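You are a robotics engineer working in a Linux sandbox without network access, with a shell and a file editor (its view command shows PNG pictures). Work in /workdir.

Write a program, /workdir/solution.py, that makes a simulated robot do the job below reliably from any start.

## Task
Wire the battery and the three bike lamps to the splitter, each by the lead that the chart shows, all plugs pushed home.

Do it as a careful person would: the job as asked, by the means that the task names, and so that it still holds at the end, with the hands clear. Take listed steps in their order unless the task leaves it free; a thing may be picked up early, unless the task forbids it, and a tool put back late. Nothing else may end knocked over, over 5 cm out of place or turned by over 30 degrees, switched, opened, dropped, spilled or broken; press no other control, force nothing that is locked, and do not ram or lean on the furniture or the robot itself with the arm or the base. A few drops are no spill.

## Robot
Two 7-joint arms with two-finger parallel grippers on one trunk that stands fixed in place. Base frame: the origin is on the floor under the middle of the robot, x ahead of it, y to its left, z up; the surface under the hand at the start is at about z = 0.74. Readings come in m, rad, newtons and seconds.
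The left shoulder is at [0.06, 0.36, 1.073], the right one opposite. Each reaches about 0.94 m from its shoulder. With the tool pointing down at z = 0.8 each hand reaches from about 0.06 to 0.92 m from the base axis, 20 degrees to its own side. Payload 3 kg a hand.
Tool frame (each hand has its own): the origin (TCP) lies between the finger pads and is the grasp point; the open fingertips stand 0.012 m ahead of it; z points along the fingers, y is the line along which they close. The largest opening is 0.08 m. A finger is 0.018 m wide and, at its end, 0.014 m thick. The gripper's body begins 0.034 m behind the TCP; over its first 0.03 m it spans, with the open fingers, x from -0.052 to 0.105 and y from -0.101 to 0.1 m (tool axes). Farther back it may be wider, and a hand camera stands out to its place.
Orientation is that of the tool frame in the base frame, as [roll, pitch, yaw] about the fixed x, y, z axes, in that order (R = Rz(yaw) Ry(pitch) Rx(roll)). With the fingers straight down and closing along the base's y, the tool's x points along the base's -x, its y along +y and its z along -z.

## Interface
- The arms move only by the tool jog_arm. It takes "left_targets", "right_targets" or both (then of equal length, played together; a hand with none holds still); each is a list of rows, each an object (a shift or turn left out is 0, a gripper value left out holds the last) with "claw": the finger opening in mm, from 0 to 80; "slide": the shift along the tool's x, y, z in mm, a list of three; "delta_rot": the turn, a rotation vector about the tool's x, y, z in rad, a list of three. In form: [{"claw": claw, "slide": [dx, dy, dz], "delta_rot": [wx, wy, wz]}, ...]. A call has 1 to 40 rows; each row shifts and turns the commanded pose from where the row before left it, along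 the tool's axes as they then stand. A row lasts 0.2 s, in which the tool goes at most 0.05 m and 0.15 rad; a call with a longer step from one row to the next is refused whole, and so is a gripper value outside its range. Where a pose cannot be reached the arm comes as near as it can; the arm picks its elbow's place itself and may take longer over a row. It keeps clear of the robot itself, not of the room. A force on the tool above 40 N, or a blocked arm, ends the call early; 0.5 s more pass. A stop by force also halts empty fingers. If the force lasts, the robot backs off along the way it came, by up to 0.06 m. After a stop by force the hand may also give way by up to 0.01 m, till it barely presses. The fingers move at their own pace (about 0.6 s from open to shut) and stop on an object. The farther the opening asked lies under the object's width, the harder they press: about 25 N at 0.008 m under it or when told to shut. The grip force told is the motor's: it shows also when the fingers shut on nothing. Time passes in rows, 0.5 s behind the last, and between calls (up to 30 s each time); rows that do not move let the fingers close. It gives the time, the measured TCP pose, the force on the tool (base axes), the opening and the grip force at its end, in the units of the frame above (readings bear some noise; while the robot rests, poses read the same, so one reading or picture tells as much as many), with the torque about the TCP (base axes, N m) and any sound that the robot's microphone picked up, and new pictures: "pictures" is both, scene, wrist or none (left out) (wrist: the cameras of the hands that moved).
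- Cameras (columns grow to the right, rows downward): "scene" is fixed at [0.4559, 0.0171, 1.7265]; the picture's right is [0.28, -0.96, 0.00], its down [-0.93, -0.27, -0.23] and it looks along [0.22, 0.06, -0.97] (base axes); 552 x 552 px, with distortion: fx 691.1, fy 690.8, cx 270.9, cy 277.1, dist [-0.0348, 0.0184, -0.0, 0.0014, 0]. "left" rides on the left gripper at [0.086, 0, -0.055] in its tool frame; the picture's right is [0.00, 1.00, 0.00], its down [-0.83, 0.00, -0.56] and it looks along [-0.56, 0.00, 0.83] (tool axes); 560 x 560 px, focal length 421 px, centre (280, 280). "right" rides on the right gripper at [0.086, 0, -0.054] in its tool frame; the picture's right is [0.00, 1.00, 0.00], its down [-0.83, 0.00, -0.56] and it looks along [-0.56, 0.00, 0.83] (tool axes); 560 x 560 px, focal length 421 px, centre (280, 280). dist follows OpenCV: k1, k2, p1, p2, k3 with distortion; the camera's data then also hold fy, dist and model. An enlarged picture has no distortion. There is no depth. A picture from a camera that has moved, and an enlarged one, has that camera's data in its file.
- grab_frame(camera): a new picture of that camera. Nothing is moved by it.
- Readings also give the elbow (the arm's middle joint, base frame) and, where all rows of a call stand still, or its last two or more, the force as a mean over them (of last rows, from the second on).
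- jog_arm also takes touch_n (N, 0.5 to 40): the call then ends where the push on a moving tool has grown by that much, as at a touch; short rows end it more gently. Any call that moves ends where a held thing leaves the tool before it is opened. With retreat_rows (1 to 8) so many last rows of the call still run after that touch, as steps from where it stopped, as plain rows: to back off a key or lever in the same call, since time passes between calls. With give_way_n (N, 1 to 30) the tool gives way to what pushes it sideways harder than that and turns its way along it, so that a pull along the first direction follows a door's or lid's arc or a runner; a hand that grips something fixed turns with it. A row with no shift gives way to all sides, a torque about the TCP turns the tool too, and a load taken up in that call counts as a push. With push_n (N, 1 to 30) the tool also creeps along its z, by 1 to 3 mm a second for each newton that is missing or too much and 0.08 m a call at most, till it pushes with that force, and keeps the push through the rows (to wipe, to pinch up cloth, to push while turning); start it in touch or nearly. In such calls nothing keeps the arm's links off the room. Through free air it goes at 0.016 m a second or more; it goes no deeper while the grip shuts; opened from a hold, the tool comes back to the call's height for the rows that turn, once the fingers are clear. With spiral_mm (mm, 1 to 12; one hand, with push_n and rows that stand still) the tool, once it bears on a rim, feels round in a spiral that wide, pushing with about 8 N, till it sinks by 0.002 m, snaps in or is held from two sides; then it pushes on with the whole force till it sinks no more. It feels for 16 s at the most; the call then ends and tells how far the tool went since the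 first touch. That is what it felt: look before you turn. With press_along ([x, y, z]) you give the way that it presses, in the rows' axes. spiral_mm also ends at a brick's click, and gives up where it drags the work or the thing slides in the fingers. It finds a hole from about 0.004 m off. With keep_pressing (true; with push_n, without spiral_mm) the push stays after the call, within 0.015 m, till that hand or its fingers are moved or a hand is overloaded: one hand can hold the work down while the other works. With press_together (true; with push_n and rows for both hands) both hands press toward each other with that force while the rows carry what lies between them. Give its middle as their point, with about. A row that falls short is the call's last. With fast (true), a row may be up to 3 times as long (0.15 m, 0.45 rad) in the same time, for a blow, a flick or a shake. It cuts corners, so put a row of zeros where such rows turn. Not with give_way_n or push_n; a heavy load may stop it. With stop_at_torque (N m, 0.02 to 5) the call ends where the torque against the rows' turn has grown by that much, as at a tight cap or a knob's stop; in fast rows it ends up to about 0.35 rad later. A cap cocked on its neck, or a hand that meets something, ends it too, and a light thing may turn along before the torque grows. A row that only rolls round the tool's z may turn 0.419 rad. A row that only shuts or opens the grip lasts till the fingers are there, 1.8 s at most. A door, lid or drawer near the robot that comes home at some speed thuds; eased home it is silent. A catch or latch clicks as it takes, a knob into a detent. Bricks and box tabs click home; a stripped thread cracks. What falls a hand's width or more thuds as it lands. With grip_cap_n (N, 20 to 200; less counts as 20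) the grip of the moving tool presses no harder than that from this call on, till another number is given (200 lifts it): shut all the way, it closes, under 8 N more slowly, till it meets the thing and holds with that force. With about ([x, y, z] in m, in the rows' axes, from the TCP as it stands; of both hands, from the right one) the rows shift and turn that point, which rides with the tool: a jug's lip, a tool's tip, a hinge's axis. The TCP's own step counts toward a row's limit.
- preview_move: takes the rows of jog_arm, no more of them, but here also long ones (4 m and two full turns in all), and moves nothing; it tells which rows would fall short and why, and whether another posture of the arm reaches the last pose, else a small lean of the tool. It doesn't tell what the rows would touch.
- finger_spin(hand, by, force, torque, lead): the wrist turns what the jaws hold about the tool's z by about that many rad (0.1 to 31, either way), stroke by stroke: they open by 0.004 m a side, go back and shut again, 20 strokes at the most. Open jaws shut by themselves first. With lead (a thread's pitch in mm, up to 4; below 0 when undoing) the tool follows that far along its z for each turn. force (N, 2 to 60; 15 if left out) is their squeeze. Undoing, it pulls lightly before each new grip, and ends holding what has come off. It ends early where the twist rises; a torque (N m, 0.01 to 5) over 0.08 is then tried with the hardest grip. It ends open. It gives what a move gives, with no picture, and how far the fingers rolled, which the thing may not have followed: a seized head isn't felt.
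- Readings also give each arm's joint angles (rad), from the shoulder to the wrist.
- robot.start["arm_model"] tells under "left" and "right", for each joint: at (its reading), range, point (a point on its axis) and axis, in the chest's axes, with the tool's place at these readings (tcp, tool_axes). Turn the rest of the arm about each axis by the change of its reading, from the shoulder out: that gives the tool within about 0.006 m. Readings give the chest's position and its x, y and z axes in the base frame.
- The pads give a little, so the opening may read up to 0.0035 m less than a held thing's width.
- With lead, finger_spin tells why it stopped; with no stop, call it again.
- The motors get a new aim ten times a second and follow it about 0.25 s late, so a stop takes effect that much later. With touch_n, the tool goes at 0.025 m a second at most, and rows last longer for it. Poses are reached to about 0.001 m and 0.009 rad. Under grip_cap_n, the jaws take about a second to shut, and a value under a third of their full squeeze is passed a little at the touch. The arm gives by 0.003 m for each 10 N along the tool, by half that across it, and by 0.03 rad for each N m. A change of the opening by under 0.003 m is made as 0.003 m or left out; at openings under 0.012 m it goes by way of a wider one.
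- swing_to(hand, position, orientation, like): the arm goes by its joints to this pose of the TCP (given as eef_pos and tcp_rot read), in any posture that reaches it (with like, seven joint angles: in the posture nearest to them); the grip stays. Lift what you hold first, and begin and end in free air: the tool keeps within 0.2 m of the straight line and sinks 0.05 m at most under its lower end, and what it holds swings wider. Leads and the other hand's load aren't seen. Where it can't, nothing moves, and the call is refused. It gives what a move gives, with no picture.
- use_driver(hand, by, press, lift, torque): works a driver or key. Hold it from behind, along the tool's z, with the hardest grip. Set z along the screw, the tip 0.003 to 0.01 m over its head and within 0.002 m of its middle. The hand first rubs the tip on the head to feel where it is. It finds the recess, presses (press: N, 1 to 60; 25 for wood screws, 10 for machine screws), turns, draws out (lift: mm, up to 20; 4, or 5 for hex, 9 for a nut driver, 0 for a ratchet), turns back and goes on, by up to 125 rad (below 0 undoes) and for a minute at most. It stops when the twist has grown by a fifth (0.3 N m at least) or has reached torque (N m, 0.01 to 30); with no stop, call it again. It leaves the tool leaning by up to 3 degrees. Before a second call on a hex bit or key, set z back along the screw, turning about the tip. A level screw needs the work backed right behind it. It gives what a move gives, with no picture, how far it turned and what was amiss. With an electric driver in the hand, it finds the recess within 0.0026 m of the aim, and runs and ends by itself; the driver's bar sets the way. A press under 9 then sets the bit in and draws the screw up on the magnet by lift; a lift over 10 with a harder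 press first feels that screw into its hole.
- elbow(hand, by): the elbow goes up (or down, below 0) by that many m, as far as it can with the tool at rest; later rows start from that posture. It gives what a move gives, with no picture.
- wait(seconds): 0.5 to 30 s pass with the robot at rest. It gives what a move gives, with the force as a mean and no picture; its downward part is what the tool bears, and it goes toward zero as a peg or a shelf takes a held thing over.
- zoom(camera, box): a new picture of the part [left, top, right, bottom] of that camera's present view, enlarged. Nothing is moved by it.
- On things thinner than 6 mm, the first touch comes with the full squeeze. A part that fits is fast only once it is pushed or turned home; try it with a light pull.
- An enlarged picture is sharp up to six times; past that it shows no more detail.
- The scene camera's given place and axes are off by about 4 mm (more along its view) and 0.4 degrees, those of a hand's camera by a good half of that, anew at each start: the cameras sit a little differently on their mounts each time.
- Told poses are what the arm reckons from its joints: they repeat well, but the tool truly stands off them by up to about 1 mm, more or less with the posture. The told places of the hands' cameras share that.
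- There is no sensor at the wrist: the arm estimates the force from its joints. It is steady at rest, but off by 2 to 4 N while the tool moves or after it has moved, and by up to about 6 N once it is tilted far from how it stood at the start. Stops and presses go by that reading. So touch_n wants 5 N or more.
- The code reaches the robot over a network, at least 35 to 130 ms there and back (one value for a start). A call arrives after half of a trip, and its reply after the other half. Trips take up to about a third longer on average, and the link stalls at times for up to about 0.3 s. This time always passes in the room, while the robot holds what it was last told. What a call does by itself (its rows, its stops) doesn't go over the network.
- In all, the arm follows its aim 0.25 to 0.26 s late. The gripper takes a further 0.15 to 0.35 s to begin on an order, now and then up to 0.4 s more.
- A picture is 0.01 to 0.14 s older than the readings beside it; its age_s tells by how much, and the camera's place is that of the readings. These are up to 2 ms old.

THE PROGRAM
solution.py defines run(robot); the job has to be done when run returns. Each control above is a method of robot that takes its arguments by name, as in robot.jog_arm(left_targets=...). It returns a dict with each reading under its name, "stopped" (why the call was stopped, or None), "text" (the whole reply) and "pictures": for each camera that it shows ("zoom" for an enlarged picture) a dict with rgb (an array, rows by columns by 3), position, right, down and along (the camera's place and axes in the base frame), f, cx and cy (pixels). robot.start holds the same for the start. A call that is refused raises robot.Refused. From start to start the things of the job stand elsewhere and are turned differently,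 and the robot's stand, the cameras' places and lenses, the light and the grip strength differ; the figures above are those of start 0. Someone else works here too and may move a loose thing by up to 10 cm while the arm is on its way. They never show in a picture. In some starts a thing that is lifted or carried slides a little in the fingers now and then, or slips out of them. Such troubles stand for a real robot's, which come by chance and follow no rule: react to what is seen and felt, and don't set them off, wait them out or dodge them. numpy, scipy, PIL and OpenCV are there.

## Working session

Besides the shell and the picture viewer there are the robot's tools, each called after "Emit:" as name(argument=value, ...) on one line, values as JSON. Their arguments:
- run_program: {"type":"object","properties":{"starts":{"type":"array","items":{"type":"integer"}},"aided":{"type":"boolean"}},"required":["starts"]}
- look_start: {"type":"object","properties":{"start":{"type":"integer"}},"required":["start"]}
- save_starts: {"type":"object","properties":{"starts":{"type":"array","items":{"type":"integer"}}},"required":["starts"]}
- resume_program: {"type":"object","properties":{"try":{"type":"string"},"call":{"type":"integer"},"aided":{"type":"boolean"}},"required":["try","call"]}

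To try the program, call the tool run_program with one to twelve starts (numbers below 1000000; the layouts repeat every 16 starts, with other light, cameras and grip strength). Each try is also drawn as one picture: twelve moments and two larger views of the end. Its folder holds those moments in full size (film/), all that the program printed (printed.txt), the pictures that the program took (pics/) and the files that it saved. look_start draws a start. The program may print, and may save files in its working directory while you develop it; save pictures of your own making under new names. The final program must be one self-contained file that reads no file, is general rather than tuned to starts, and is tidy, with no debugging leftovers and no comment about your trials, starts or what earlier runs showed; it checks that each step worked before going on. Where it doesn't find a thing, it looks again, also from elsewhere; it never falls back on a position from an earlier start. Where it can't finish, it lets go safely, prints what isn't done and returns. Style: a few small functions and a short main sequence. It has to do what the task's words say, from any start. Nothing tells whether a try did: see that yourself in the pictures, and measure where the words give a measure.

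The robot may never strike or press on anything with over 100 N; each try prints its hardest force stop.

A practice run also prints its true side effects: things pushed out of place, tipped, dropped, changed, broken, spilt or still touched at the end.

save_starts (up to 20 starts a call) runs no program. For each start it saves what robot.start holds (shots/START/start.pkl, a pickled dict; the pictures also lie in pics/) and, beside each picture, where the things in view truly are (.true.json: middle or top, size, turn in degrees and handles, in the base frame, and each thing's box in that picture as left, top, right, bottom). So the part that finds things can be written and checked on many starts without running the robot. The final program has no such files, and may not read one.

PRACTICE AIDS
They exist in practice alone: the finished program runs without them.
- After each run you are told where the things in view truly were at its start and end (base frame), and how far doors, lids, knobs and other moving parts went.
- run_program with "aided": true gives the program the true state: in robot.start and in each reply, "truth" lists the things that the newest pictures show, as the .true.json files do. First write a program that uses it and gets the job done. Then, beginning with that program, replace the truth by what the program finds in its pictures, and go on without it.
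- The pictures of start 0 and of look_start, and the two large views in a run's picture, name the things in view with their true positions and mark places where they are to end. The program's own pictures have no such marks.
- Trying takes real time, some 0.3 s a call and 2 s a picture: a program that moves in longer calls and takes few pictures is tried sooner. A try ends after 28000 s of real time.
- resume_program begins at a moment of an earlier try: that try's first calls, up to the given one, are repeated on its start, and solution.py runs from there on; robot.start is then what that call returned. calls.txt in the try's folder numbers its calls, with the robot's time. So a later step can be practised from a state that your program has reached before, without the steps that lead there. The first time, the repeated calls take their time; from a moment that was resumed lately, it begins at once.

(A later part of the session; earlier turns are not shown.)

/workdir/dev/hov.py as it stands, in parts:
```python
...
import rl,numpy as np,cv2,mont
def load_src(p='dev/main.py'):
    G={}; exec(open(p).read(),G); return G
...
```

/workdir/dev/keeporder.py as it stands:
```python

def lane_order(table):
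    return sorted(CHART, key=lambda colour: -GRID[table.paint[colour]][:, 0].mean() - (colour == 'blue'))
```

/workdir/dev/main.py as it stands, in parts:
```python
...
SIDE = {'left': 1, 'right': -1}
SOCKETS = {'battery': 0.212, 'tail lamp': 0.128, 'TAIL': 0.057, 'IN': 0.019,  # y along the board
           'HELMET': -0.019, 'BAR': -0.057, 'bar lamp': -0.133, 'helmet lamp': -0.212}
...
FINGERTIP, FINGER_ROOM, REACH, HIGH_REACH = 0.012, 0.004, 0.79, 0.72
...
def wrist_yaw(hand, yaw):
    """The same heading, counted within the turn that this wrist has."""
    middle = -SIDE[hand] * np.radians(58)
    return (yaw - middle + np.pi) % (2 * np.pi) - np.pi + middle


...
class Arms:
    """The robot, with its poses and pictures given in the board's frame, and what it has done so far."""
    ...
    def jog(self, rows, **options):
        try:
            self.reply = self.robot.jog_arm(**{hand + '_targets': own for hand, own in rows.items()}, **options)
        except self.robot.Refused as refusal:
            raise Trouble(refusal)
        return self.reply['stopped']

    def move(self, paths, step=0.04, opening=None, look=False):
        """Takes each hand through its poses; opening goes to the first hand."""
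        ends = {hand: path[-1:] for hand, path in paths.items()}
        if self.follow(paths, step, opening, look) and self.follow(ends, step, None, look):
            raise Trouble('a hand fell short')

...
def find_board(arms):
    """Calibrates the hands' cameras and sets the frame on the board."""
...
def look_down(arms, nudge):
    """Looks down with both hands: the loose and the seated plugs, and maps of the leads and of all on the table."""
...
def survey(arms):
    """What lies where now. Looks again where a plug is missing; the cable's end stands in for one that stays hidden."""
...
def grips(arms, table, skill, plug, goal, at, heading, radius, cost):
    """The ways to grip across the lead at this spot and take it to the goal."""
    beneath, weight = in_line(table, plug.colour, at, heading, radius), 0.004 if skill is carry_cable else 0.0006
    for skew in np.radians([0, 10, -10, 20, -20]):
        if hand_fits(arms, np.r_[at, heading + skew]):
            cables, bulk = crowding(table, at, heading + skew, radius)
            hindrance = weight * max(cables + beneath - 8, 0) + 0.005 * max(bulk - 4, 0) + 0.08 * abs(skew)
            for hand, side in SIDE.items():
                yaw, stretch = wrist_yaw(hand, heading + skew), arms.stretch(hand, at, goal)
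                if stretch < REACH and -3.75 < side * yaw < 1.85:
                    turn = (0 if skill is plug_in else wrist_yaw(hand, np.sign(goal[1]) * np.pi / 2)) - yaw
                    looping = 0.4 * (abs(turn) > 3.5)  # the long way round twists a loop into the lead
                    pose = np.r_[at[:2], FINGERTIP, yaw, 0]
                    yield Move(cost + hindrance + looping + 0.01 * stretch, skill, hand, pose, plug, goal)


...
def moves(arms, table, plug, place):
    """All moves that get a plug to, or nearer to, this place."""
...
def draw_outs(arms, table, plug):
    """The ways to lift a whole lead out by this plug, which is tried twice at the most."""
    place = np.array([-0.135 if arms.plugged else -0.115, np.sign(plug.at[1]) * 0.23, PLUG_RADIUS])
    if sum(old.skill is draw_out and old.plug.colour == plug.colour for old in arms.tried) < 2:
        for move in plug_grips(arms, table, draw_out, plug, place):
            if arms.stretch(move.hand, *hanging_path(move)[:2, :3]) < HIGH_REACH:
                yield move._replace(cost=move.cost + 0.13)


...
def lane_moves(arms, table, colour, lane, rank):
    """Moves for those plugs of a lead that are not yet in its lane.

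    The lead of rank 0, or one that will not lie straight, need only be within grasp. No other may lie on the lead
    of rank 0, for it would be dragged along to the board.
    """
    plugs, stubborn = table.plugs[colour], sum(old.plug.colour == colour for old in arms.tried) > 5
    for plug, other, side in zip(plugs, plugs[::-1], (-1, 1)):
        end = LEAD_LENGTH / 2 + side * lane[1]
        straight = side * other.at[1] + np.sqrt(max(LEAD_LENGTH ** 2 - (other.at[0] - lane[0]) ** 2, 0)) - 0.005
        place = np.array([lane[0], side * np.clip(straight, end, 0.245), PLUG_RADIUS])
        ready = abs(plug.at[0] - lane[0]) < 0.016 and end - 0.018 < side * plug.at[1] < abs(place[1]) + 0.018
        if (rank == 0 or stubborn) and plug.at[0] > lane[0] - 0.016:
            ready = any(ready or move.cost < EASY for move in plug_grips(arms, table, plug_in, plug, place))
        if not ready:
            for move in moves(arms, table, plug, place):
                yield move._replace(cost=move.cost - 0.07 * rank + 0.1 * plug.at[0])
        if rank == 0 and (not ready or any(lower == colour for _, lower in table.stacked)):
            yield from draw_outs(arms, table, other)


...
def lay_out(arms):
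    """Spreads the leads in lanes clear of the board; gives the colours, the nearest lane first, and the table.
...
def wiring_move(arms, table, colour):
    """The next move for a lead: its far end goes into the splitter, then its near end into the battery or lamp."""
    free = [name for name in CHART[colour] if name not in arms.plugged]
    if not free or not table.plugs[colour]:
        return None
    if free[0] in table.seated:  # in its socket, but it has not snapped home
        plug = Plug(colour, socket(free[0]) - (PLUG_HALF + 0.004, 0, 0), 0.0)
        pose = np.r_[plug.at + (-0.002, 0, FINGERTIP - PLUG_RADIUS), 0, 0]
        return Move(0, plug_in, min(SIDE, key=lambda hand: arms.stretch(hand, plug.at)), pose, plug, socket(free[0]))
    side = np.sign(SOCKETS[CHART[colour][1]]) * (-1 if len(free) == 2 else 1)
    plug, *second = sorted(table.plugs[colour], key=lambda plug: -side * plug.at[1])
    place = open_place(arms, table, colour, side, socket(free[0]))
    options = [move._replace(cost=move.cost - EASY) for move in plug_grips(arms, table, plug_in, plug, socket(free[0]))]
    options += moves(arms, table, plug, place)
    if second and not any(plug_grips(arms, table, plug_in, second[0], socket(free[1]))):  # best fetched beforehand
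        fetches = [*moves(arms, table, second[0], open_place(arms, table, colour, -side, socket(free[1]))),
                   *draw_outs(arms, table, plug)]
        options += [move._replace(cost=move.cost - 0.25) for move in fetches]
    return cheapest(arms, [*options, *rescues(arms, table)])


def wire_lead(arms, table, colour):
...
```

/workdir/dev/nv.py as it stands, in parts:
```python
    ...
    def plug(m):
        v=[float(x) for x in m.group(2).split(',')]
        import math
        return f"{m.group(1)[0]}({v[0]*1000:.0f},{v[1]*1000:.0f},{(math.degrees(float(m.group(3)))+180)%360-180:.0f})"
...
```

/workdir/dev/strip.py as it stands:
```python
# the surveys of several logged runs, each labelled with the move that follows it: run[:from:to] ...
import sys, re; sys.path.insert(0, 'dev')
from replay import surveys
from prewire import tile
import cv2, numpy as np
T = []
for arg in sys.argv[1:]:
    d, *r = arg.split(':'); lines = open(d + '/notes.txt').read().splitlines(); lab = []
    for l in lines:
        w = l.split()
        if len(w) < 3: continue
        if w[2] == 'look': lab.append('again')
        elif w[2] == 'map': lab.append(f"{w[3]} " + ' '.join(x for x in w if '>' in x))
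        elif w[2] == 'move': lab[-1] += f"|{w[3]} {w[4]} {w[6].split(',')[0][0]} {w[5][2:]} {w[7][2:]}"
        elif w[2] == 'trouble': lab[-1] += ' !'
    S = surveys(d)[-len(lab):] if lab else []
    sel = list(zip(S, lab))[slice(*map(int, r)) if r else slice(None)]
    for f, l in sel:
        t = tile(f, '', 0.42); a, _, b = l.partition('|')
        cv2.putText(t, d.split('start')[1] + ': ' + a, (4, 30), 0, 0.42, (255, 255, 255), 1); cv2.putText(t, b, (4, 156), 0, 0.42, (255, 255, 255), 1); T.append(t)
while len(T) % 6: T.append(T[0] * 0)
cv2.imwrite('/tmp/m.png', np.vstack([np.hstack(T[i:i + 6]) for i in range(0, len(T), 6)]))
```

View /tmp/m.png

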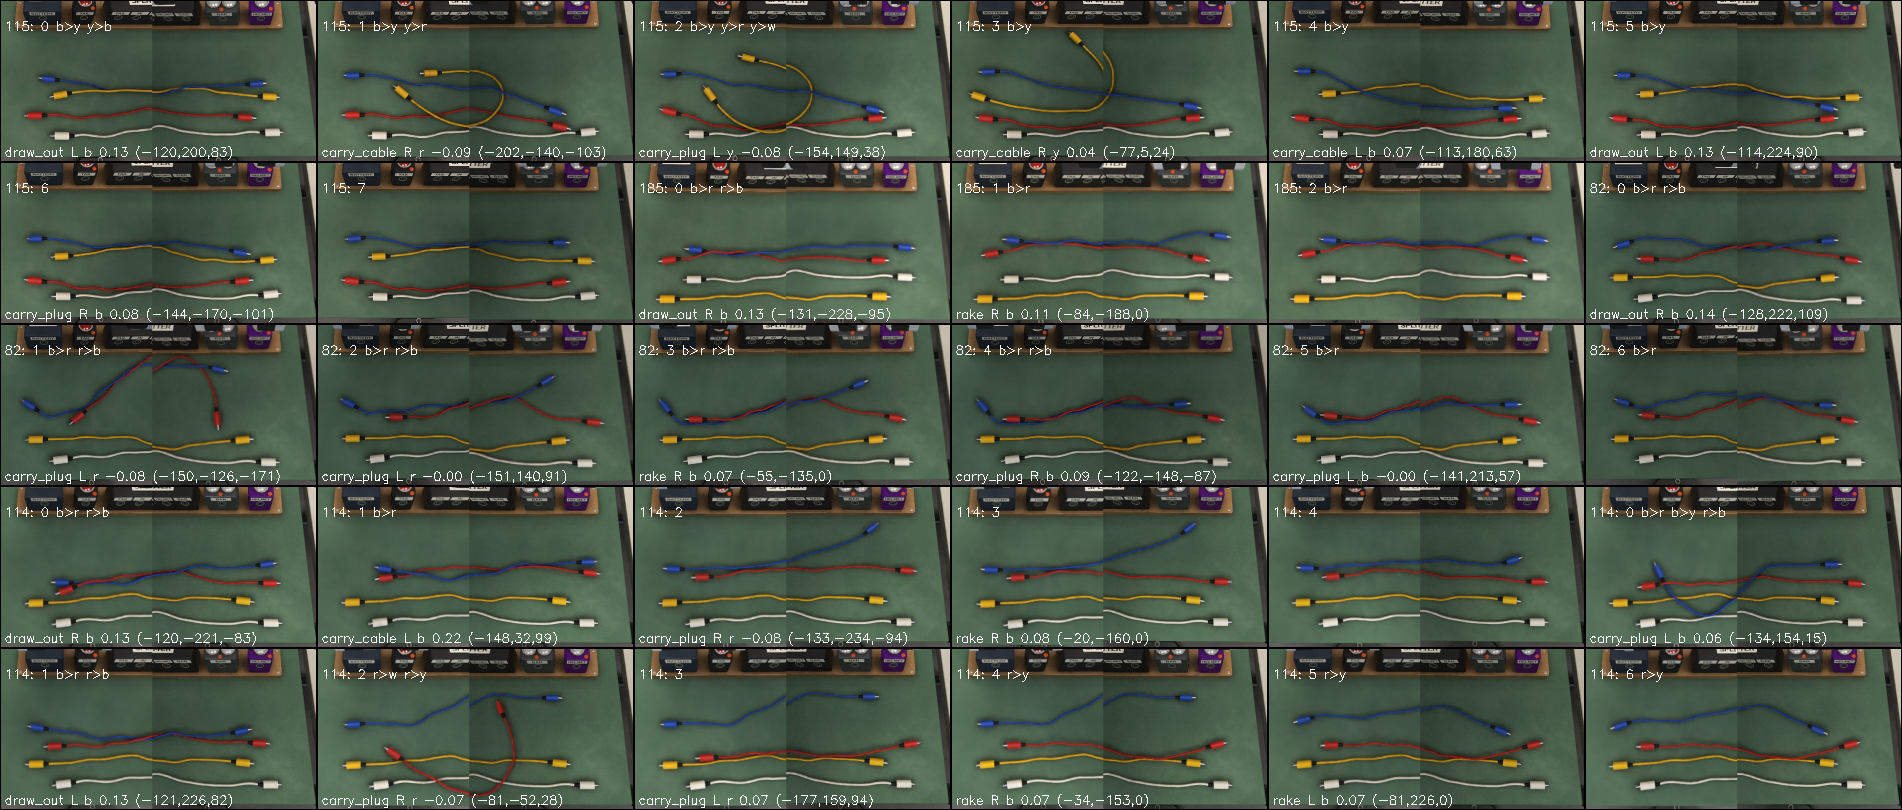

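```bash
cd /workdir && python - <<'EOF'
s = open('dev/main.py').read()
def rep(a, b):
    global s
    assert s.count(a) == 1, (s.count(a), a)
    s = s.replace(a, b)
rep('''            for hand, side in SIDE.items():
                yaw, stretch = wrist_yaw(hand, heading + skew), arms.stretch(hand, at, goal)
''', '''            z = FINGERTIP + 0.003 * (skill is carry_plug and cables + beneath > 8)  # shuts above the other cable
            for hand, side in SIDE.items():
                yaw, stretch = wrist_yaw(hand, heading + skew), arms.stretch(hand, at, goal)
''')
rep('''                    pose = np.r_[at[:2], FINGERTIP, yaw, 0]
''', '''                    pose = np.r_[at[:2], z, yaw, 0]
''')
rep("move.cost + 0.13)", "move.cost + 0.28)")
rep('''            for move in moves(arms, table, plug, place):
                yield move._replace(cost=move.cost - 0.07 * rank + 0.1 * plug.at[0])
        if rank == 0 and (not ready or any(lower == colour for _, lower in table.stacked)):
            yield from draw_outs(arms, table, other)
''', '''            for move in [*moves(arms, table, plug, place), *(draw_outs(arms, table, other) if rank == 0 else [])]:
                yield move._replace(cost=move.cost - 0.07 * rank + 0.1 * plug.at[0])
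''')
rep('''    The lead of rank 0, or one that will not lie straight, need only be within grasp. No other may lie on the lead
    of rank 0, for it would be dragged along to the board.
''', '''    The lead of rank 0, or one that will not lie straight, need only be within grasp.
''')
rep("move.cost - 0.25) for move in fetches]", "move.cost - 0.4) for move in fetches]")
open('dev/main.py', 'w').write(s)
EOF
cat > dev/wireonly.py <<'EOF'

def _run(robot):
    arms = Arms(robot)
    arms.jog({h: [{'claw': 80}, {}, {}] for h in SIDE}, pictures='wrist')
    find_board(arms)
    arms.plugged = set(look_down(arms, 0).seated)
    arms.seats = {n: ('left' if SOCKETS[n] > 0 else 'right', SOCKETS[n]) for n in arms.plugged}
    table = survey(arms)
    if not arms.plugged:
        lay_out(arms)
        return
    for colour in ('blue', 'red'):
        table = wire_lead(arms, table, colour)
EOF
cat dev/main.py dev/dbg.py dev/wireonly.py dev/keeporder.py > solution.py; python -m py_compile solution.py
```

```text
(no output)
```

Emit:
resume_program(try="052_start115", call=86)

```text
start 115: the program ran to its end; ended at 299 s after 31 calls; force stops 0; side effects: none; picture: runs/063_start115/film.png
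truly, at the start (base frame, m): blue lead middle [0.586, -0.015, 0.743]; blue plug middle [0.592, 0.187, 0.746], turned -2.0 degrees; blue plug middle [0.578, -0.217, 0.746], turned 178.0 degrees; red lead middle [0.548, 0.081, 0.744]; red plug middle [0.572, 0.281, 0.746], turned -1.0 degrees; red plug middle [0.526, -0.12, 0.746], turned 177.0 degrees; white lead middle [0.473, -0.035, 0.743]; white plug middle [0.508, 0.163, 0.746], turned -10.0 degrees; white plug middle [0.438, -0.234, 0.746], turned 170.0 degrees; yellow lead middle [0.551, 0.077, 0.743]; yellow plug middle [0.513, 0.274, 0.746], turned 1.0 degrees; yellow plug middle [0.595, -0.12, 0.747], turned -172.0 degrees; pedal platform middle [0.627, 0.46, 0.81], turned -90.0 degrees; wiring chart middle [0.806, 0.037, 0.873], turned -94.0 degrees; spindle nut middle [0.544, 0.49, 0.763], turned -90.0 degrees
truly, at the end (base frame, m): blue lead middle [0.491, 0.05, 0.743]; blue plug middle [0.492, 0.252, 0.747], turned -1.0 degrees; blue plug middle [0.486, -0.151, 0.747], turned 177.0 degrees; red lead middle [0.425, 0.053, 0.743]; red plug middle [0.423, 0.255, 0.746], turned 0.0 degrees; red plug middle [0.419, -0.148, 0.747], turned 175.0 degrees; white lead middle [0.393, 0.004, 0.743]; white plug middle [0.388, 0.205, 0.747], turned -1.0 degrees; white plug middle [0.393, -0.198, 0.747], turned -179.0 degrees; yellow lead middle [0.454, 0.004, 0.743]; yellow plug middle [0.456, 0.206, 0.747], turned -5.0 degrees; yellow plug middle [0.456, -0.197, 0.747], turned -179.0 degrees; pedal platform middle [0.627, 0.46, 0.81], turned -90.0 degrees; spindle nut middle [0.544, 0.49, 0.763], turned -90.0 degrees; wiring chart middle [0.806, 0.037, 0.873], turned -94.0 degrees
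```

Emit:
resume_program(try="052_start114", call=138)

```text
start 114: the program ran to its end; ended at 468 s after 60 calls; force stops 0; side effects: none; picture: runs/064_start114/film.png
truly, at the start (base frame, m): blue lead middle [0.577, -0.023, 0.744]; blue plug middle [0.57, 0.179, 0.747], turned 1.0 degrees; blue plug middle [0.58, -0.225, 0.746], turned -179.0 degrees; red lead middle [0.563, 0.044, 0.743]; red plug middle [0.595, 0.243, 0.746], turned -8.0 degrees; red plug middle [0.535, -0.156, 0.746], turned 171.0 degrees; white lead middle [0.482, -0.076, 0.744]; white plug middle [0.442, 0.12, 0.746], turned 7.0 degrees; white plug middle [0.518, -0.274, 0.746], turned -170.0 degrees; yellow lead middle [0.496, 0.034, 0.743]; yellow plug middle [0.507, 0.235, 0.746], turned -5.0 degrees; yellow plug middle [0.473, -0.167, 0.746], turned 172.0 degrees; pedal platform middle [0.627, 0.41, 0.81], turned -90.0 degrees; wiring chart middle [0.831, 0.003, 0.873], turned -91.0 degrees; spindle nut middle [0.544, 0.44, 0.763], turned -90.0 degrees
truly, at the end (base frame, m): blue lead middle [0.537, -0.049, 0.767]; blue plug middle [0.599, -0.077, 0.782], turned -91.0 degrees; blue plug middle [0.596, -0.152, 0.782], turned 155.0 degrees; red lead middle [0.534, 0.064, 0.766]; red plug middle [0.599, 0.192, 0.782], turned -90.0 degrees; red plug middle [0.599, -0.001, 0.782], turned 90.0 degrees; white lead middle [0.391, -0.046, 0.743]; white plug middle [0.387, 0.155, 0.747], turned 6.0 degrees; white plug middle [0.383, -0.248, 0.746], turned 178.0 degrees; yellow lead middle [0.428, 0.004, 0.743]; yellow plug middle [0.421, 0.205, 0.747], turned 2.0 degrees; yellow plug middle [0.423, -0.198, 0.747], turned 175.0 degrees; pedal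 platform middle [0.627, 0.41, 0.81], turned -90.0 degrees; wiring chart middle [0.831, 0.003, 0.873], turned -91.0 degrees
```

Emit:
resume_program(try="052_start114", call=64)

```text
start 114: the program ran to its end; ended at 371 s after 84 calls; force stops 0; side effects: none; picture: runs/065_start114/film.png
truly, at the start (base frame, m): blue lead middle [0.577, -0.023, 0.744]; blue plug middle [0.57, 0.179, 0.747], turned 1.0 degrees; blue plug middle [0.58, -0.225, 0.746], turned -179.0 degrees; red lead middle [0.563, 0.044, 0.743]; red plug middle [0.595, 0.243, 0.746], turned -8.0 degrees; red plug middle [0.535, -0.156, 0.746], turned 171.0 degrees; white lead middle [0.482, -0.076, 0.744]; white plug middle [0.442, 0.12, 0.746], turned 7.0 degrees; white plug middle [0.518, -0.274, 0.746], turned -170.0 degrees; yellow lead middle [0.496, 0.034, 0.743]; yellow plug middle [0.507, 0.235, 0.746], turned -5.0 degrees; yellow plug middle [0.473, -0.167, 0.746], turned 172.0 degrees; pedal platform middle [0.627, 0.41, 0.81], turned -90.0 degrees; wiring chart middle [0.831, 0.003, 0.873], turned -91.0 degrees; spindle nut middle [0.544, 0.44, 0.763], turned -90.0 degrees
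truly, at the end (base frame, m): blue lead middle [0.483, 0.0, 0.745]; blue plug middle [0.491, 0.202, 0.747], turned 4.0 degrees; blue plug middle [0.486, -0.198, 0.747], turned -160.0 degrees; red lead middle [0.428, -0.041, 0.747]; red plug middle [0.459, 0.156, 0.747], turned 171.0 degrees; red plug middle [0.45, -0.235, 0.747], turned 19.0 degrees; white lead middle [0.392, -0.046, 0.743]; white plug middle [0.387, 0.155, 0.747], turned 7.0 degrees; white plug middle [0.386, -0.247, 0.747], turned -180.0 degrees; yellow lead middle [0.428, 0.004, 0.743]; yellow plug middle [0.421, 0.205, 0.747], turned 1.0 degrees; yellow plug middle [0.423, -0.198, 0.747], turned 175.0 degrees; pedal platform middle [0.627, 0.41, 0.81], turned -90.0 degrees; wiring chart middle [0.831, 0.003, 0.873], turned -91.0 degrees
Trying again: the grip missed
```

```bash
cd /workdir; python dev/strip.py runs/063_* runs/064_* runs/065_*; grep -E 'above|gap|trouble|move' runs/063_*/notes.txt runs/065_*/notes.txt | cut -d']' -f2 | cut -c1-60 | tr '\n' ';'; grep -E 'tight' runs/052_start114/notes.txt | head -3
```

```text
 move carry_plug R c=0.05 y(-125,-160,-92) at(-124,-158,-92); above -0.0003; gap 0.0115; move rake L c=0.13 b(-18,142,71) at(-20,92,0) to(-110,85); above 0.0003; move carry_cable L c=0.07 b(-87,143,55) at(-109,109,56) to(; above 0.0005; gap 0.0028; move rake R c=0.07 b(-53,-210,-88) at(-31,-202,0) to(-110,-; above 0.0001; move carry_plug R c=0.11 b(-136,186,99) at(-136,184,109) to; above -0.0008; gap 0.0167; trouble the grip missed; move carry_plug L c=0.10 r(-121,161,102) at(-120,159,102) t; above 0.0013; gap 0.0117; move draw_out R c=0.33 b(-123,-210,-86) at(-123,-208,-86) t; above 0.0000; gap 0.0117; move carry_cable R c=0.14 r(-136,-235,-102) at(-115,-100,-8; above 0.0000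; gap 0.0031; move carry_plug L c=-0.08 r(-177,-250,-109) at(-176,-248,-1; above -0.0013; gap 0.0121; move rake L c=0.04 r(-107,144,100) at(-82,108,0) to(-110,10; above 0.0005; move carry_cable L c=0.00 r(-114,141,86) at(-114,92,98) to(; above 0.0004; gap 0.0029; move carry_cable L c=0.06 b(-126,159,86) at(-130,124,76) to; above 0.0007; gap 0.0031;[291s #120] tight [ 0.2  0.2  0.1 -1.2 -6. ] ): the force on the tool changed by as muc
[319s #135] tight [ 0.3  0.1  0.   2.  -4. ] ): the force on the tool changed by as muc
[410s #168] tight [ 0.1  0.2  0.1 -2.  -7. ] ): the force on the tool changed by as muc
```

View /tmp/m.png

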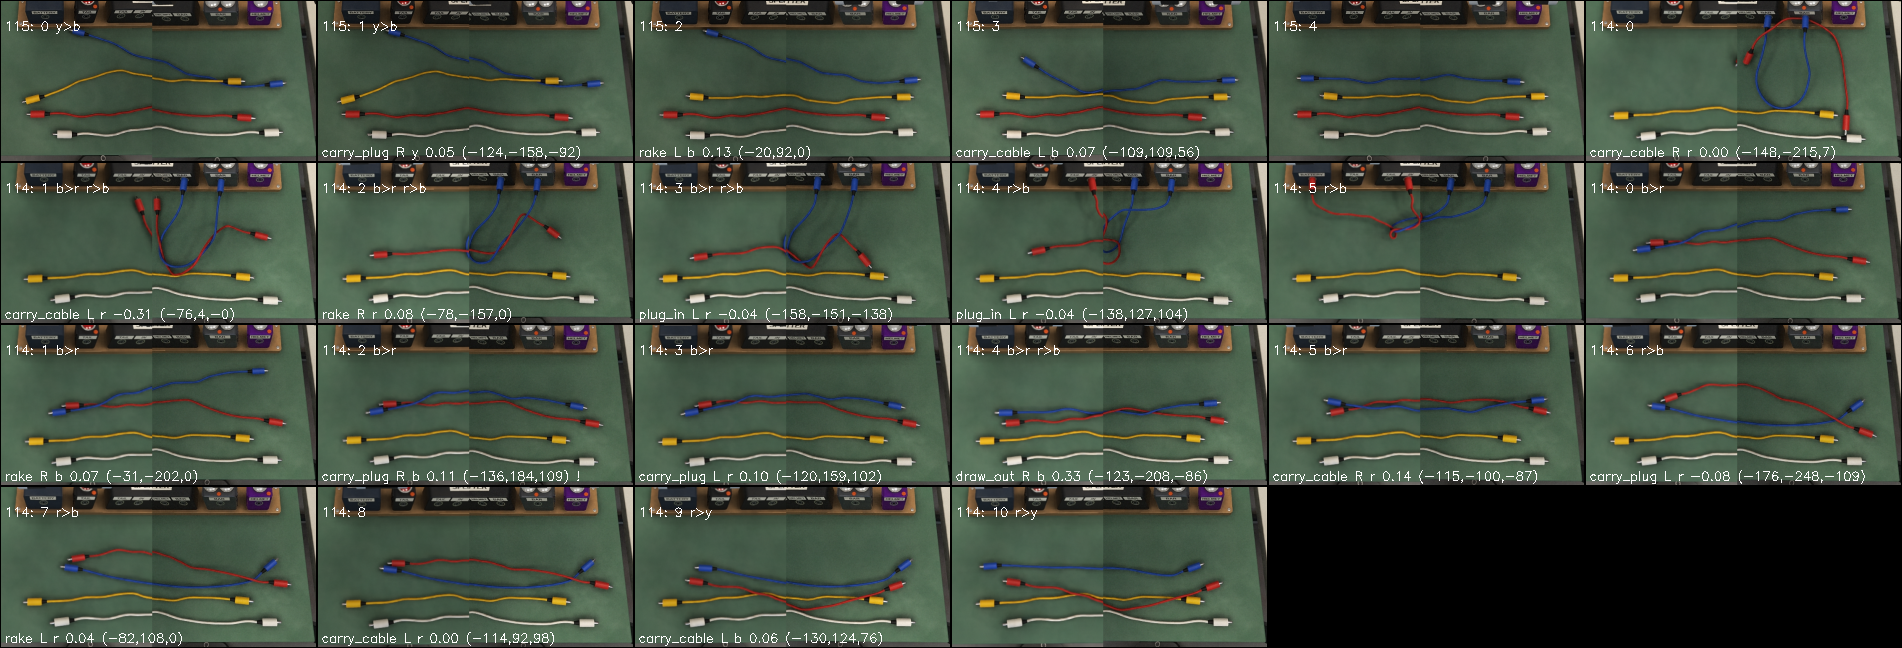

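```bash
cd /workdir && cp dev/main.py dev/main_v6.py && cat dev/main.py dev/dbg.py > solution.py; python -m py_compile solution.py
```

```text
(no output)
```

Emit:
run_program(starts=[130,146,162,178,131,147,163,217,233,249,128,135])

```text
start 130: the program ran to its end; ended at 637 s after 280 calls; force stops 0; side effects: none; picture: runs/066_start130/film.png
truly, at the start (base frame, m): blue lead middle [0.577, -0.024, 0.744]; blue plug middle [0.57, 0.178, 0.747], turned 1.0 degrees; blue plug middle [0.58, -0.226, 0.746], turned -179.0 degrees; red lead middle [0.563, 0.044, 0.743]; red plug middle [0.595, 0.243, 0.746], turned -8.0 degrees; red plug middle [0.534, -0.156, 0.746], turned 171.0 degrees; white lead middle [0.482, -0.076, 0.744]; white plug middle [0.442, 0.12, 0.746], turned 7.0 degrees; white plug middle [0.518, -0.274, 0.746], turned -170.0 degrees; yellow lead middle [0.496, 0.033, 0.743]; yellow plug middle [0.507, 0.235, 0.746], turned -5.0 degrees; yellow plug middle [0.473, -0.167, 0.746], turned 172.0 degrees; pedal platform middle [0.627, 0.41, 0.81], turned -90.0 degrees; spindle nut middle [0.544, 0.44, 0.763], turned -90.0 degrees; wiring chart middle [0.831, 0.003, 0.873], turned -91.0 degrees
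truly, at the end (base frame, m): blue lead middle [0.494, -0.109, 0.763]; blue plug middle [0.599, -0.077, 0.782], turned -90.0 degrees; blue plug middle [0.599, -0.153, 0.782], turned -91.0 degrees; red lead middle [0.503, 0.094, 0.76]; red plug middle [0.599, 0.192, 0.782], turned -90.0 degrees; red plug middle [0.599, -0.001, 0.782], turned -90.0 degrees; white lead middle [0.502, -0.136, 0.768]; white plug middle [0.599, -0.039, 0.782], turned -90.0 degrees; white plug middle [0.599, -0.232, 0.782], turned -90.0 degrees; yellow lead middle [0.495, 0.064, 0.762]; yellow plug middle [0.599, 0.108, 0.782], turned -90.0 degrees; yellow plug middle [0.599, 0.037, 0.782], turned -90.0 degrees; pedal platform middle [0.627, 0.41, 0.81], turned -90.0 degrees; wiring chart middle [0.831, 0.003, 0.873], turned -91.0 degrees
All eight plugs are home.

start 146: the program ran to its end; ended at 609 s after 276 calls; force stops 0; side effects: none; picture: runs/066_start146/film.png
truly, at the start (base frame, m): blue lead middle [0.577, -0.023, 0.744]; blue plug middle [0.57, 0.179, 0.747], turned 1.0 degrees; blue plug middle [0.58, -0.225, 0.746], turned -179.0 degrees; red lead middle [0.563, 0.044, 0.743]; red plug middle [0.595, 0.243, 0.746], turned -8.0 degrees; red plug middle [0.535, -0.156, 0.746], turned 171.0 degrees; white lead middle [0.482, -0.076, 0.744]; white plug middle [0.442, 0.12, 0.746], turned 7.0 degrees; white plug middle [0.518, -0.274, 0.746], turned -170.0 degrees; yellow lead middle [0.496, 0.034, 0.743]; yellow plug middle [0.507, 0.235, 0.746], turned -5.0 degrees; yellow plug middle [0.473, -0.167, 0.746], turned 172.0 degrees; pedal platform middle [0.627, 0.41, 0.81], turned -90.0 degrees; wiring chart middle [0.831, 0.003, 0.873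], turned -91.0 degrees
truly, at the end (base frame, m): blue lead middle [0.494, -0.111, 0.762]; blue plug middle [0.599, -0.077, 0.782], turned -90.0 degrees; blue plug middle [0.599, -0.153, 0.782], turned -90.0 degrees; red lead middle [0.504, 0.097, 0.76]; red plug middle [0.599, 0.192, 0.782], turned -90.0 degrees; red plug middle [0.599, -0.001, 0.782], turned -90.0 degrees; white lead middle [0.502, -0.135, 0.767]; white plug middle [0.599, -0.039, 0.782], turned -90.0 degrees; white plug middle [0.599, -0.232, 0.782], turned -90.0 degrees; yellow lead middle [0.495, 0.064, 0.762]; yellow plug middle [0.599, 0.108, 0.782], turned -89.0 degrees; yellow plug middle [0.599, 0.037, 0.782], turned -90.0 degrees; pedal platform middle [0.627, 0.41, 0.81], turned -90.0 degrees; wiring chart middle [0.831, 0.003, 0.873], turned -91.0 degrees
All eight plugs are home.

start 162: the program ran to its end; ended at 619 s after 277 calls; force stops 0; side effects: none; picture: runs/066_start162/film.png
truly, at the start (base frame, m): blue lead middle [0.577, -0.023, 0.744]; blue plug middle [0.57, 0.179, 0.747], turned 1.0 degrees; blue plug middle [0.58, -0.225, 0.746], turned -179.0 degrees; red lead middle [0.563, 0.044, 0.743]; red plug middle [0.595, 0.243, 0.746], turned -8.0 degrees; red plug middle [0.535, -0.156, 0.746], turned 171.0 degrees; white lead middle [0.482, -0.076, 0.744]; white plug middle [0.442, 0.12, 0.746], turned 7.0 degrees; white plug middle [0.518, -0.274, 0.746], turned -170.0 degrees; yellow lead middle [0.496, 0.034, 0.743]; yellow plug middle [0.507, 0.235, 0.746], turned -5.0 degrees; yellow plug middle [0.473, -0.167, 0.746], turned 172.0 degrees; pedal platform middle [0.627, 0.41, 0.81], turned -90.0 degrees; wiring chart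 middle [0.831, 0.003, 0.873], turned -91.0 degrees
truly, at the end (base frame, m): blue lead middle [0.494, -0.109, 0.763]; blue plug middle [0.599, -0.077, 0.782], turned -90.0 degrees; blue plug middle [0.599, -0.153, 0.783], turned -91.0 degrees; red lead middle [0.504, 0.096, 0.76]; red plug middle [0.599, 0.192, 0.782], turned -91.0 degrees; red plug middle [0.599, -0.001, 0.782], turned -90.0 degrees; white lead middle [0.502, -0.136, 0.767]; white plug middle [0.599, -0.039, 0.782], turned -90.0 degrees; white plug middle [0.599, -0.232, 0.782], turned -90.0 degrees; yellow lead middle [0.495, 0.064, 0.762]; yellow plug middle [0.599, 0.108, 0.782], turned -90.0 degrees; yellow plug middle [0.599, 0.037, 0.782], turned -89.0 degrees; pedal platform middle [0.627, 0.41, 0.81], turned -90.0 degrees; wiring chart middle [0.831, 0.003, 0.873], turned -91.0 degrees
Trying again: the fingers came down on something
All eight plugs are home.

start 178: the program ran to its end; ended at 782 s after 351 calls; force stops 0; side effects: none; picture: runs/066_start178/film.png
truly, at the start (base frame, m): blue lead middle [0.577, -0.024, 0.744]; blue plug middle [0.57, 0.178, 0.747], turned 1.0 degrees; blue plug middle [0.58, -0.226, 0.746], turned -179.0 degrees; red lead middle [0.563, 0.044, 0.743]; red plug middle [0.595, 0.243, 0.746], turned -8.0 degrees; red plug middle [0.534, -0.156, 0.746], turned 171.0 degrees; white lead middle [0.482, -0.076, 0.744]; white plug middle [0.442, 0.12, 0.746], turned 7.0 degrees; white plug middle [0.518, -0.274, 0.746], turned -170.0 degrees; yellow lead middle [0.496, 0.033, 0.743]; yellow plug middle [0.507, 0.235, 0.746], turned -5.0 degrees; yellow plug middle [0.473, -0.167, 0.746], turned 172.0 degrees; pedal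 platform middle [0.627, 0.41, 0.81], turned -90.0 degrees; wiring chart middle [0.831, 0.003, 0.873], turned -91.0 degrees; orange t-shirt middle [0.527, -0.628, 0.742], its own corners (two of the hem, then the upper outer ends) [[0.758, -0.795, 0.742], [0.758, -0.462, 0.742], [0.412, -0.376, 0.743], [0.412, -0.88, 0.743]], the middle of its top edge [0.324, -0.628, 0.742], 100% lying open
truly, at the end (base frame, m): blue lead middle [0.526, -0.057, 0.768]; blue plug middle [0.599, -0.077, 0.782], turned -90.0 degrees; blue plug middle [0.599, -0.153, 0.782], turned -91.0 degrees; red lead middle [0.521, 0.056, 0.771]; red plug middle [0.599, 0.192, 0.782], turned -89.0 degrees; red plug middle [0.599, -0.001, 0.782], turned -90.0 degrees; white lead middle [0.512, -0.111, 0.763]; white plug middle [0.599, -0.039, 0.782], turned -90.0 degrees; white plug middle [0.599, -0.232, 0.782], turned -90.0 degrees; yellow lead middle [0.494, 0.066, 0.762]; yellow plug middle [0.599, 0.108, 0.782], turned -90.0 degrees; yellow plug middle [0.599, 0.037, 0.782], turned -90.0 degrees; pedal platform middle [0.627, 0.41, 0.81], turned -90.0 degrees; wiring chart middle [0.831, 0.003, 0.873], turned -91.0 degrees
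All eight plugs are home.

start 131: the program ran to its end; ended at 669 s after 293 calls; force stops 0; side effects: none; picture: runs/066_start131/film.png
truly, at the start (base frame, m): blue lead middle [0.586, -0.015, 0.743]; blue plug middle [0.592, 0.187, 0.746], turned -2.0 degrees; blue plug middle [0.578, -0.216, 0.746], turned 178.0 degrees; red lead middle [0.547, 0.081, 0.744]; red plug middle [0.572, 0.281, 0.746], turned -1.0 degrees; red plug middle [0.526, -0.119, 0.746], turned 177.0 degrees; white lead middle [0.473, -0.035, 0.743]; white plug middle [0.508, 0.164, 0.746], turned -10.0 degrees; white plug middle [0.439, -0.234, 0.746], turned 170.0 degrees; yellow lead middle [0.551, 0.077, 0.743]; yellow plug middle [0.512, 0.274, 0.746], turned 1.0 degrees; yellow plug middle [0.595, -0.12, 0.747], turned -172.0 degrees; pedal platform middle [0.627, 0.46, 0.81], turned -90.0 degrees; spindle nut middle [0.544, 0.49, 0.763], turned -90.0 degrees; wiring chart middle [0.806, 0.038, 0.873], turned -94.0 degrees
truly, at the end (base frame, m): blue lead middle [0.494, -0.059, 0.762]; blue plug middle [0.599, -0.027, 0.782], turned -90.0 degrees; blue plug middle [0.599, -0.103, 0.782], turned -89.0 degrees; red lead middle [0.502, 0.146, 0.765]; red plug middle [0.599, 0.242, 0.782], turned -90.0 degrees; red plug middle [0.599, 0.049, 0.782], turned -90.0 degrees; white lead middle [0.502, -0.086, 0.767]; white plug middle [0.599, 0.011, 0.782], turned -90.0 degrees; white plug middle [0.599, -0.182, 0.782], turned -90.0 degrees; yellow lead middle [0.495, 0.115, 0.761]; yellow plug middle [0.599, 0.158, 0.782], turned -90.0 degrees; yellow plug middle [0.599, 0.087, 0.782], turned -90.0 degrees; pedal platform middle [0.627, 0.46, 0.81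], turned -90.0 degrees; wiring chart middle [0.806, 0.038, 0.873], turned -94.0 degrees
All eight plugs are home.

start 147: the program ran to its end; ended at 689 s after 294 calls; force stops 0; side effects: none; picture: runs/066_start147/film.png
truly, at the start (base frame, m): blue lead middle [0.586, -0.015, 0.743]; blue plug middle [0.592, 0.187, 0.746], turned -2.0 degrees; blue plug middle [0.578, -0.216, 0.746], turned 178.0 degrees; red lead middle [0.547, 0.081, 0.744]; red plug middle [0.572, 0.281, 0.746], turned -1.0 degrees; red plug middle [0.526, -0.119, 0.746], turned 177.0 degrees; white lead middle [0.473, -0.035, 0.743]; white plug middle [0.508, 0.164, 0.746], turned -10.0 degrees; white plug middle [0.439, -0.234, 0.746], turned 170.0 degrees; yellow lead middle [0.551, 0.077, 0.743]; yellow plug middle [0.512, 0.274, 0.746], turned 1.0 degrees; yellow plug middle [0.595, -0.12, 0.747], turned -172.0 degrees; pedal platform middle [0.627, 0.46, 0.81], turned -90.0 degrees; spindle nut middle [0.544, 0.49, 0.763], turned -90.0 degrees; wiring chart middle [0.806, 0.038, 0.873], turned -94.0 degrees
truly, at the end (base frame, m): blue lead middle [0.494, -0.058, 0.762]; blue plug middle [0.599, -0.027, 0.782], turned -90.0 degrees; blue plug middle [0.599, -0.103, 0.782], turned -90.0 degrees; red lead middle [0.502, 0.147, 0.765]; red plug middle [0.599, 0.242, 0.782], turned -90.0 degrees; red plug middle [0.599, 0.049, 0.782], turned -90.0 degrees; white lead middle [0.502, -0.085, 0.767]; white plug middle [0.599, 0.011, 0.782], turned -90.0 degrees; white plug middle [0.599, -0.182, 0.782], turned -90.0 degrees; yellow lead middle [0.495, 0.118, 0.761]; yellow plug middle [0.599, 0.158, 0.782], turned -90.0 degrees; yellow plug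 middle [0.599, 0.087, 0.782], turned -90.0 degrees; pedal platform middle [0.627, 0.46, 0.81], turned -90.0 degrees; wiring chart middle [0.806, 0.038, 0.873], turned -94.0 degrees
All eight plugs are home.

start 163: the program ran to its end; ended at 673 s after 290 calls; force stops 0; side effects: none; picture: runs/066_start163/film.png
truly, at the start (base frame, m): blue lead middle [0.586, -0.015, 0.743]; blue plug middle [0.592, 0.187, 0.746], turned -2.0 degrees; blue plug middle [0.578, -0.217, 0.746], turned 178.0 degrees; red lead middle [0.548, 0.081, 0.744]; red plug middle [0.572, 0.281, 0.746], turned -1.0 degrees; red plug middle [0.526, -0.12, 0.746], turned 177.0 degrees; white lead middle [0.473, -0.035, 0.743]; white plug middle [0.508, 0.163, 0.746], turned -10.0 degrees; white plug middle [0.438, -0.234, 0.746], turned 170.0 degrees; yellow lead middle [0.551, 0.077, 0.743]; yellow plug middle [0.513, 0.274, 0.746], turned 1.0 degrees; yellow plug middle [0.595, -0.12, 0.747], turned -172.0 degrees; pedal platform middle [0.627, 0.46, 0.81], turned -90.0 degrees; spindle nut middle [0.544, 0.49, 0.763], turned -90.0 degrees; wiring chart middle [0.806, 0.037, 0.873], turned -94.0 degrees
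truly, at the end (base frame, m): blue lead middle [0.494, -0.057, 0.764]; blue plug middle [0.599, -0.027, 0.782], turned -90.0 degrees; blue plug middle [0.599, -0.103, 0.783], turned -92.0 degrees; red lead middle [0.502, 0.144, 0.767]; red plug middle [0.599, 0.242, 0.782], turned -90.0 degrees; red plug middle [0.599, 0.049, 0.782], turned -89.0 degrees; white lead middle [0.501, -0.086, 0.768]; white plug middle [0.599, 0.011, 0.782], turned -90.0 degrees; white plug middle [0.599, -0.182, 0.782], turned -90.0 degrees; yellow lead middle [0.495, 0.113, 0.763]; yellow plug middle [0.599, 0.158, 0.782], turned -90.0 degrees; yellow plug middle [0.599, 0.087, 0.782], turned -90.0 degrees; pedal platform middle [0.627, 0.46, 0.81], turned -90.0 degrees; wiring chart middle [0.806, 0.037, 0.873], turned -94.0 degrees
All eight plugs are home.

start 217: the program ran to its end; ended at 615 s after 271 calls; force stops 0; side effects: none; picture: runs/066_start217/film.png
truly, at the start (base frame, m): blue lead middle [0.584, -0.057, 0.743]; blue plug middle [0.566, 0.143, 0.747], turned 17.0 degrees; blue plug middle [0.581, -0.258, 0.746], turned -178.0 degrees; red lead middle [0.575, 0.049, 0.744]; red plug middle [0.583, 0.25, 0.746], turned 0.0 degrees; red plug middle [0.548, -0.15, 0.746], turned 166.0 degrees; white lead middle [0.495, -0.089, 0.743]; white plug middle [0.527, 0.11, 0.746], turned -15.0 degrees; white plug middle [0.478, -0.29, 0.746], turned 175.0 degrees; yellow lead middle [0.488, 0.03, 0.743]; yellow plug middle [0.52, 0.229, 0.747], turned -9.0 degrees; yellow plug middle [0.457, -0.17, 0.747], turned 171.0 degrees; pedal platform middle [0.627, 0.41, 0.81], turned -90.0 degrees; wiring chart middle [0.801, -0.035, 0.873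], turned -86.0 degrees
truly, at the end (base frame, m): blue lead middle [0.494, -0.109, 0.763]; blue plug middle [0.599, -0.077, 0.782], turned -90.0 degrees; blue plug middle [0.599, -0.153, 0.782], turned -90.0 degrees; red lead middle [0.502, 0.094, 0.764]; red plug middle [0.599, 0.192, 0.782], turned 90.0 degrees; red plug middle [0.599, -0.001, 0.782], turned 90.0 degrees; white lead middle [0.501, -0.135, 0.767]; white plug middle [0.599, -0.039, 0.782], turned -90.0 degrees; white plug middle [0.599, -0.232, 0.782], turned -90.0 degrees; yellow lead middle [0.494, 0.067, 0.762]; yellow plug middle [0.599, 0.108, 0.782], turned -90.0 degrees; yellow plug middle [0.599, 0.037, 0.782], turned -90.0 degrees; pedal platform middle [0.627, 0.41, 0.81], turned -90.0 degrees; wiring chart middle [0.801, -0.035, 0.873], turned -86.0 degrees
All eight plugs are home.

start 233: the program ran to its end; ended at 585 s after 268 calls; force stops 0; side effects: none; picture: runs/066_start233/film.png
truly, at the start (base frame, m): blue lead middle [0.584, -0.057, 0.743]; blue plug middle [0.566, 0.143, 0.747], turned 17.0 degrees; blue plug middle [0.581, -0.258, 0.746], turned -178.0 degrees; red lead middle [0.575, 0.049, 0.744]; red plug middle [0.583, 0.25, 0.746], turned 0.0 degrees; red plug middle [0.548, -0.15, 0.746], turned 166.0 degrees; white lead middle [0.495, -0.089, 0.743]; white plug middle [0.527, 0.11, 0.746], turned -15.0 degrees; white plug middle [0.478, -0.29, 0.746], turned 175.0 degrees; yellow lead middle [0.488, 0.03, 0.743]; yellow plug middle [0.52, 0.229, 0.747], turned -9.0 degrees; yellow plug middle [0.457, -0.17, 0.747], turned 171.0 degrees; pedal platform middle [0.627, 0.41, 0.81], turned -90.0 degrees; spindle nut middle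 [0.544, 0.44, 0.763], turned -90.0 degrees; wiring chart middle [0.801, -0.035, 0.873], turned -86.0 degrees
truly, at the end (base frame, m): blue lead middle [0.495, -0.121, 0.765]; blue plug middle [0.599, -0.077, 0.782], turned 90.0 degrees; blue plug middle [0.599, -0.153, 0.782], turned 90.0 degrees; red lead middle [0.502, 0.094, 0.764]; red plug middle [0.599, 0.192, 0.782], turned 90.0 degrees; red plug middle [0.599, -0.001, 0.782], turned 90.0 degrees; white lead middle [0.502, -0.135, 0.767]; white plug middle [0.599, -0.039, 0.782], turned -90.0 degrees; white plug middle [0.599, -0.232, 0.782], turned -90.0 degrees; yellow lead middle [0.494, 0.066, 0.762]; yellow plug middle [0.599, 0.108, 0.782], turned -90.0 degrees; yellow plug middle [0.599, 0.037, 0.782], turned -90.0 degrees; pedal platform middle [0.627, 0.41, 0.81], turned -90.0 degrees; wiring chart middle [0.801, -0.035, 0.873], turned -86.0 degrees
All eight plugs are home.

start 249: the program ran to its end; ended at 652 s after 282 calls; force stops 0; side effects: none; picture: runs/066_start249/film.png
truly, at the start (base frame, m): blue lead middle [0.584, -0.057, 0.743]; blue plug middle [0.566, 0.143, 0.747], turned 17.0 degrees; blue plug middle [0.581, -0.258, 0.746], turned -178.0 degrees; red lead middle [0.575, 0.049, 0.744]; red plug middle [0.583, 0.25, 0.746], turned 0.0 degrees; red plug middle [0.548, -0.15, 0.746], turned 166.0 degrees; white lead middle [0.495, -0.089, 0.743]; white plug middle [0.527, 0.11, 0.746], turned -15.0 degrees; white plug middle [0.478, -0.29, 0.746], turned 175.0 degrees; yellow lead middle [0.488, 0.03, 0.743]; yellow plug middle [0.52, 0.229, 0.747], turned -9.0 degrees; yellow plug middle [0.457, -0.17, 0.747], turned 171.0 degrees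; pedal platform middle [0.627, 0.41, 0.81], turned -90.0 degrees; wiring chart middle [0.801, -0.035, 0.873], turned -86.0 degrees
truly, at the end (base frame, m): blue lead middle [0.494, -0.109, 0.762]; blue plug middle [0.599, -0.077, 0.782], turned -90.0 degrees; blue plug middle [0.599, -0.153, 0.782], turned -90.0 degrees; red lead middle [0.502, 0.094, 0.764]; red plug middle [0.599, 0.192, 0.782], turned 90.0 degrees; red plug middle [0.599, -0.001, 0.782], turned 90.0 degrees; white lead middle [0.502, -0.136, 0.767]; white plug middle [0.599, -0.039, 0.782], turned -90.0 degrees; white plug middle [0.599, -0.232, 0.782], turned -90.0 degrees; yellow lead middle [0.494, 0.066, 0.762]; yellow plug middle [0.599, 0.108, 0.782], turned -89.0 degrees; yellow plug middle [0.599, 0.037, 0.782], turned -90.0 degrees; pedal platform middle [0.627, 0.41, 0.81], turned -90.0 degrees; wiring chart middle [0.801, -0.035, 0.873], turned -86.0 degrees
All eight plugs are home.

start 128: the program ran to its end; ended at 640 s after 275 calls; force stops 0; side effects: none; picture: runs/066_start128/film.png
truly, at the start (base frame, m): blue lead middle [0.719, 0.017, 0.743]; blue plug middle [0.73, 0.218, 0.746], turned -3.0 degrees; blue plug middle [0.708, -0.185, 0.746], turned 177.0 degrees; red lead middle [0.698, 0.174, 0.743]; red plug middle [0.704, 0.37, 0.746], turned -16.0 degrees; red plug middle [0.707, -0.026, 0.746], turned 175.0 degrees; white lead middle [0.677, 0.084, 0.744]; white plug middle [0.742, 0.272, 0.746], turned -31.0 degrees; white plug middle [0.659, -0.114, 0.746], turned -178.0 degrees; yellow lead middle [0.612, 0.077, 0.743]; yellow plug middle [0.611, 0.279, 0.746], turned 0.0 degrees; yellow plug middle [0.612, -0.124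, 0.746], turned -180.0 degrees; pedal platform middle [0.777, 0.51, 0.81], turned -90.0 degrees; spindle nut middle [0.694, 0.54, 0.763], turned -90.0 degrees
truly, at the end (base frame, m): blue lead middle [0.644, -0.007, 0.762]; blue plug middle [0.749, 0.023, 0.782], turned -90.0 degrees; blue plug middle [0.749, -0.053, 0.782], turned -90.0 degrees; red lead middle [0.654, 0.195, 0.76]; red plug middle [0.749, 0.292, 0.782], turned -90.0 degrees; red plug middle [0.749, 0.099, 0.782], turned -89.0 degrees; white lead middle [0.652, -0.035, 0.767]; white plug middle [0.749, 0.061, 0.782], turned -90.0 degrees; white plug middle [0.749, -0.132, 0.782], turned -89.0 degrees; yellow lead middle [0.645, 0.165, 0.762]; yellow plug middle [0.749, 0.208, 0.782], turned -90.0 degrees; yellow plug middle [0.749, 0.137, 0.782], turned -90.0 degrees; pedal platform middle [0.777, 0.51, 0.81], turned -90.0 degrees; wiring chart middle [0.948, 0.034, 0.873], turned -96.0 degrees
All eight plugs are home.

start 135: the program ran to its end; ended at 664 s after 287 calls; force stops 0; side effects: none; picture: runs/066_start135/film.png
truly, at the start (base frame, m): blue lead middle [0.638, -0.036, 0.743]; blue plug middle [0.638, 0.166, 0.746], turned 0.0 degrees; blue plug middle [0.637, -0.237, 0.746], turned 180.0 degrees; red lead middle [0.55, -0.006, 0.744]; red plug middle [0.559, 0.195, 0.746], turned 6.0 degrees; red plug middle [0.563, -0.203, 0.746], turned -159.0 degrees; white lead middle [0.598, -0.137, 0.743]; white plug middle [0.603, 0.065, 0.746], turned -1.0 degrees; white plug middle [0.594, -0.339, 0.746], turned 180.0 degrees; yellow lead middle [0.569, -0.071, 0.744]; yellow plug middle [0.541, 0.128, 0.746], turned -1.0 degrees; yellow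 plug middle [0.611, -0.268, 0.747], turned -172.0 degrees; pedal platform middle [0.677, 0.36, 0.81], turned -90.0 degrees; wiring chart middle [0.868, -0.077, 0.873], turned -86.0 degrees
truly, at the end (base frame, m): blue lead middle [0.544, -0.156, 0.762]; blue plug middle [0.649, -0.127, 0.782], turned -90.0 degrees; blue plug middle [0.649, -0.203, 0.782], turned -90.0 degrees; red lead middle [0.552, 0.046, 0.765]; red plug middle [0.649, 0.142, 0.782], turned -90.0 degrees; red plug middle [0.649, -0.051, 0.782], turned -90.0 degrees; white lead middle [0.551, -0.181, 0.766]; white plug middle [0.649, -0.089, 0.782], turned -90.0 degrees; white plug middle [0.649, -0.282, 0.782], turned -90.0 degrees; yellow lead middle [0.545, 0.014, 0.761]; yellow plug middle [0.649, 0.058, 0.782], turned -90.0 degrees; yellow plug middle [0.649, -0.013, 0.782], turned -90.0 degrees; pedal platform middle [0.677, 0.36, 0.81], turned -90.0 degrees; wiring chart middle [0.868, -0.077, 0.873], turned -86.0 degrees
All eight plugs are home.
```

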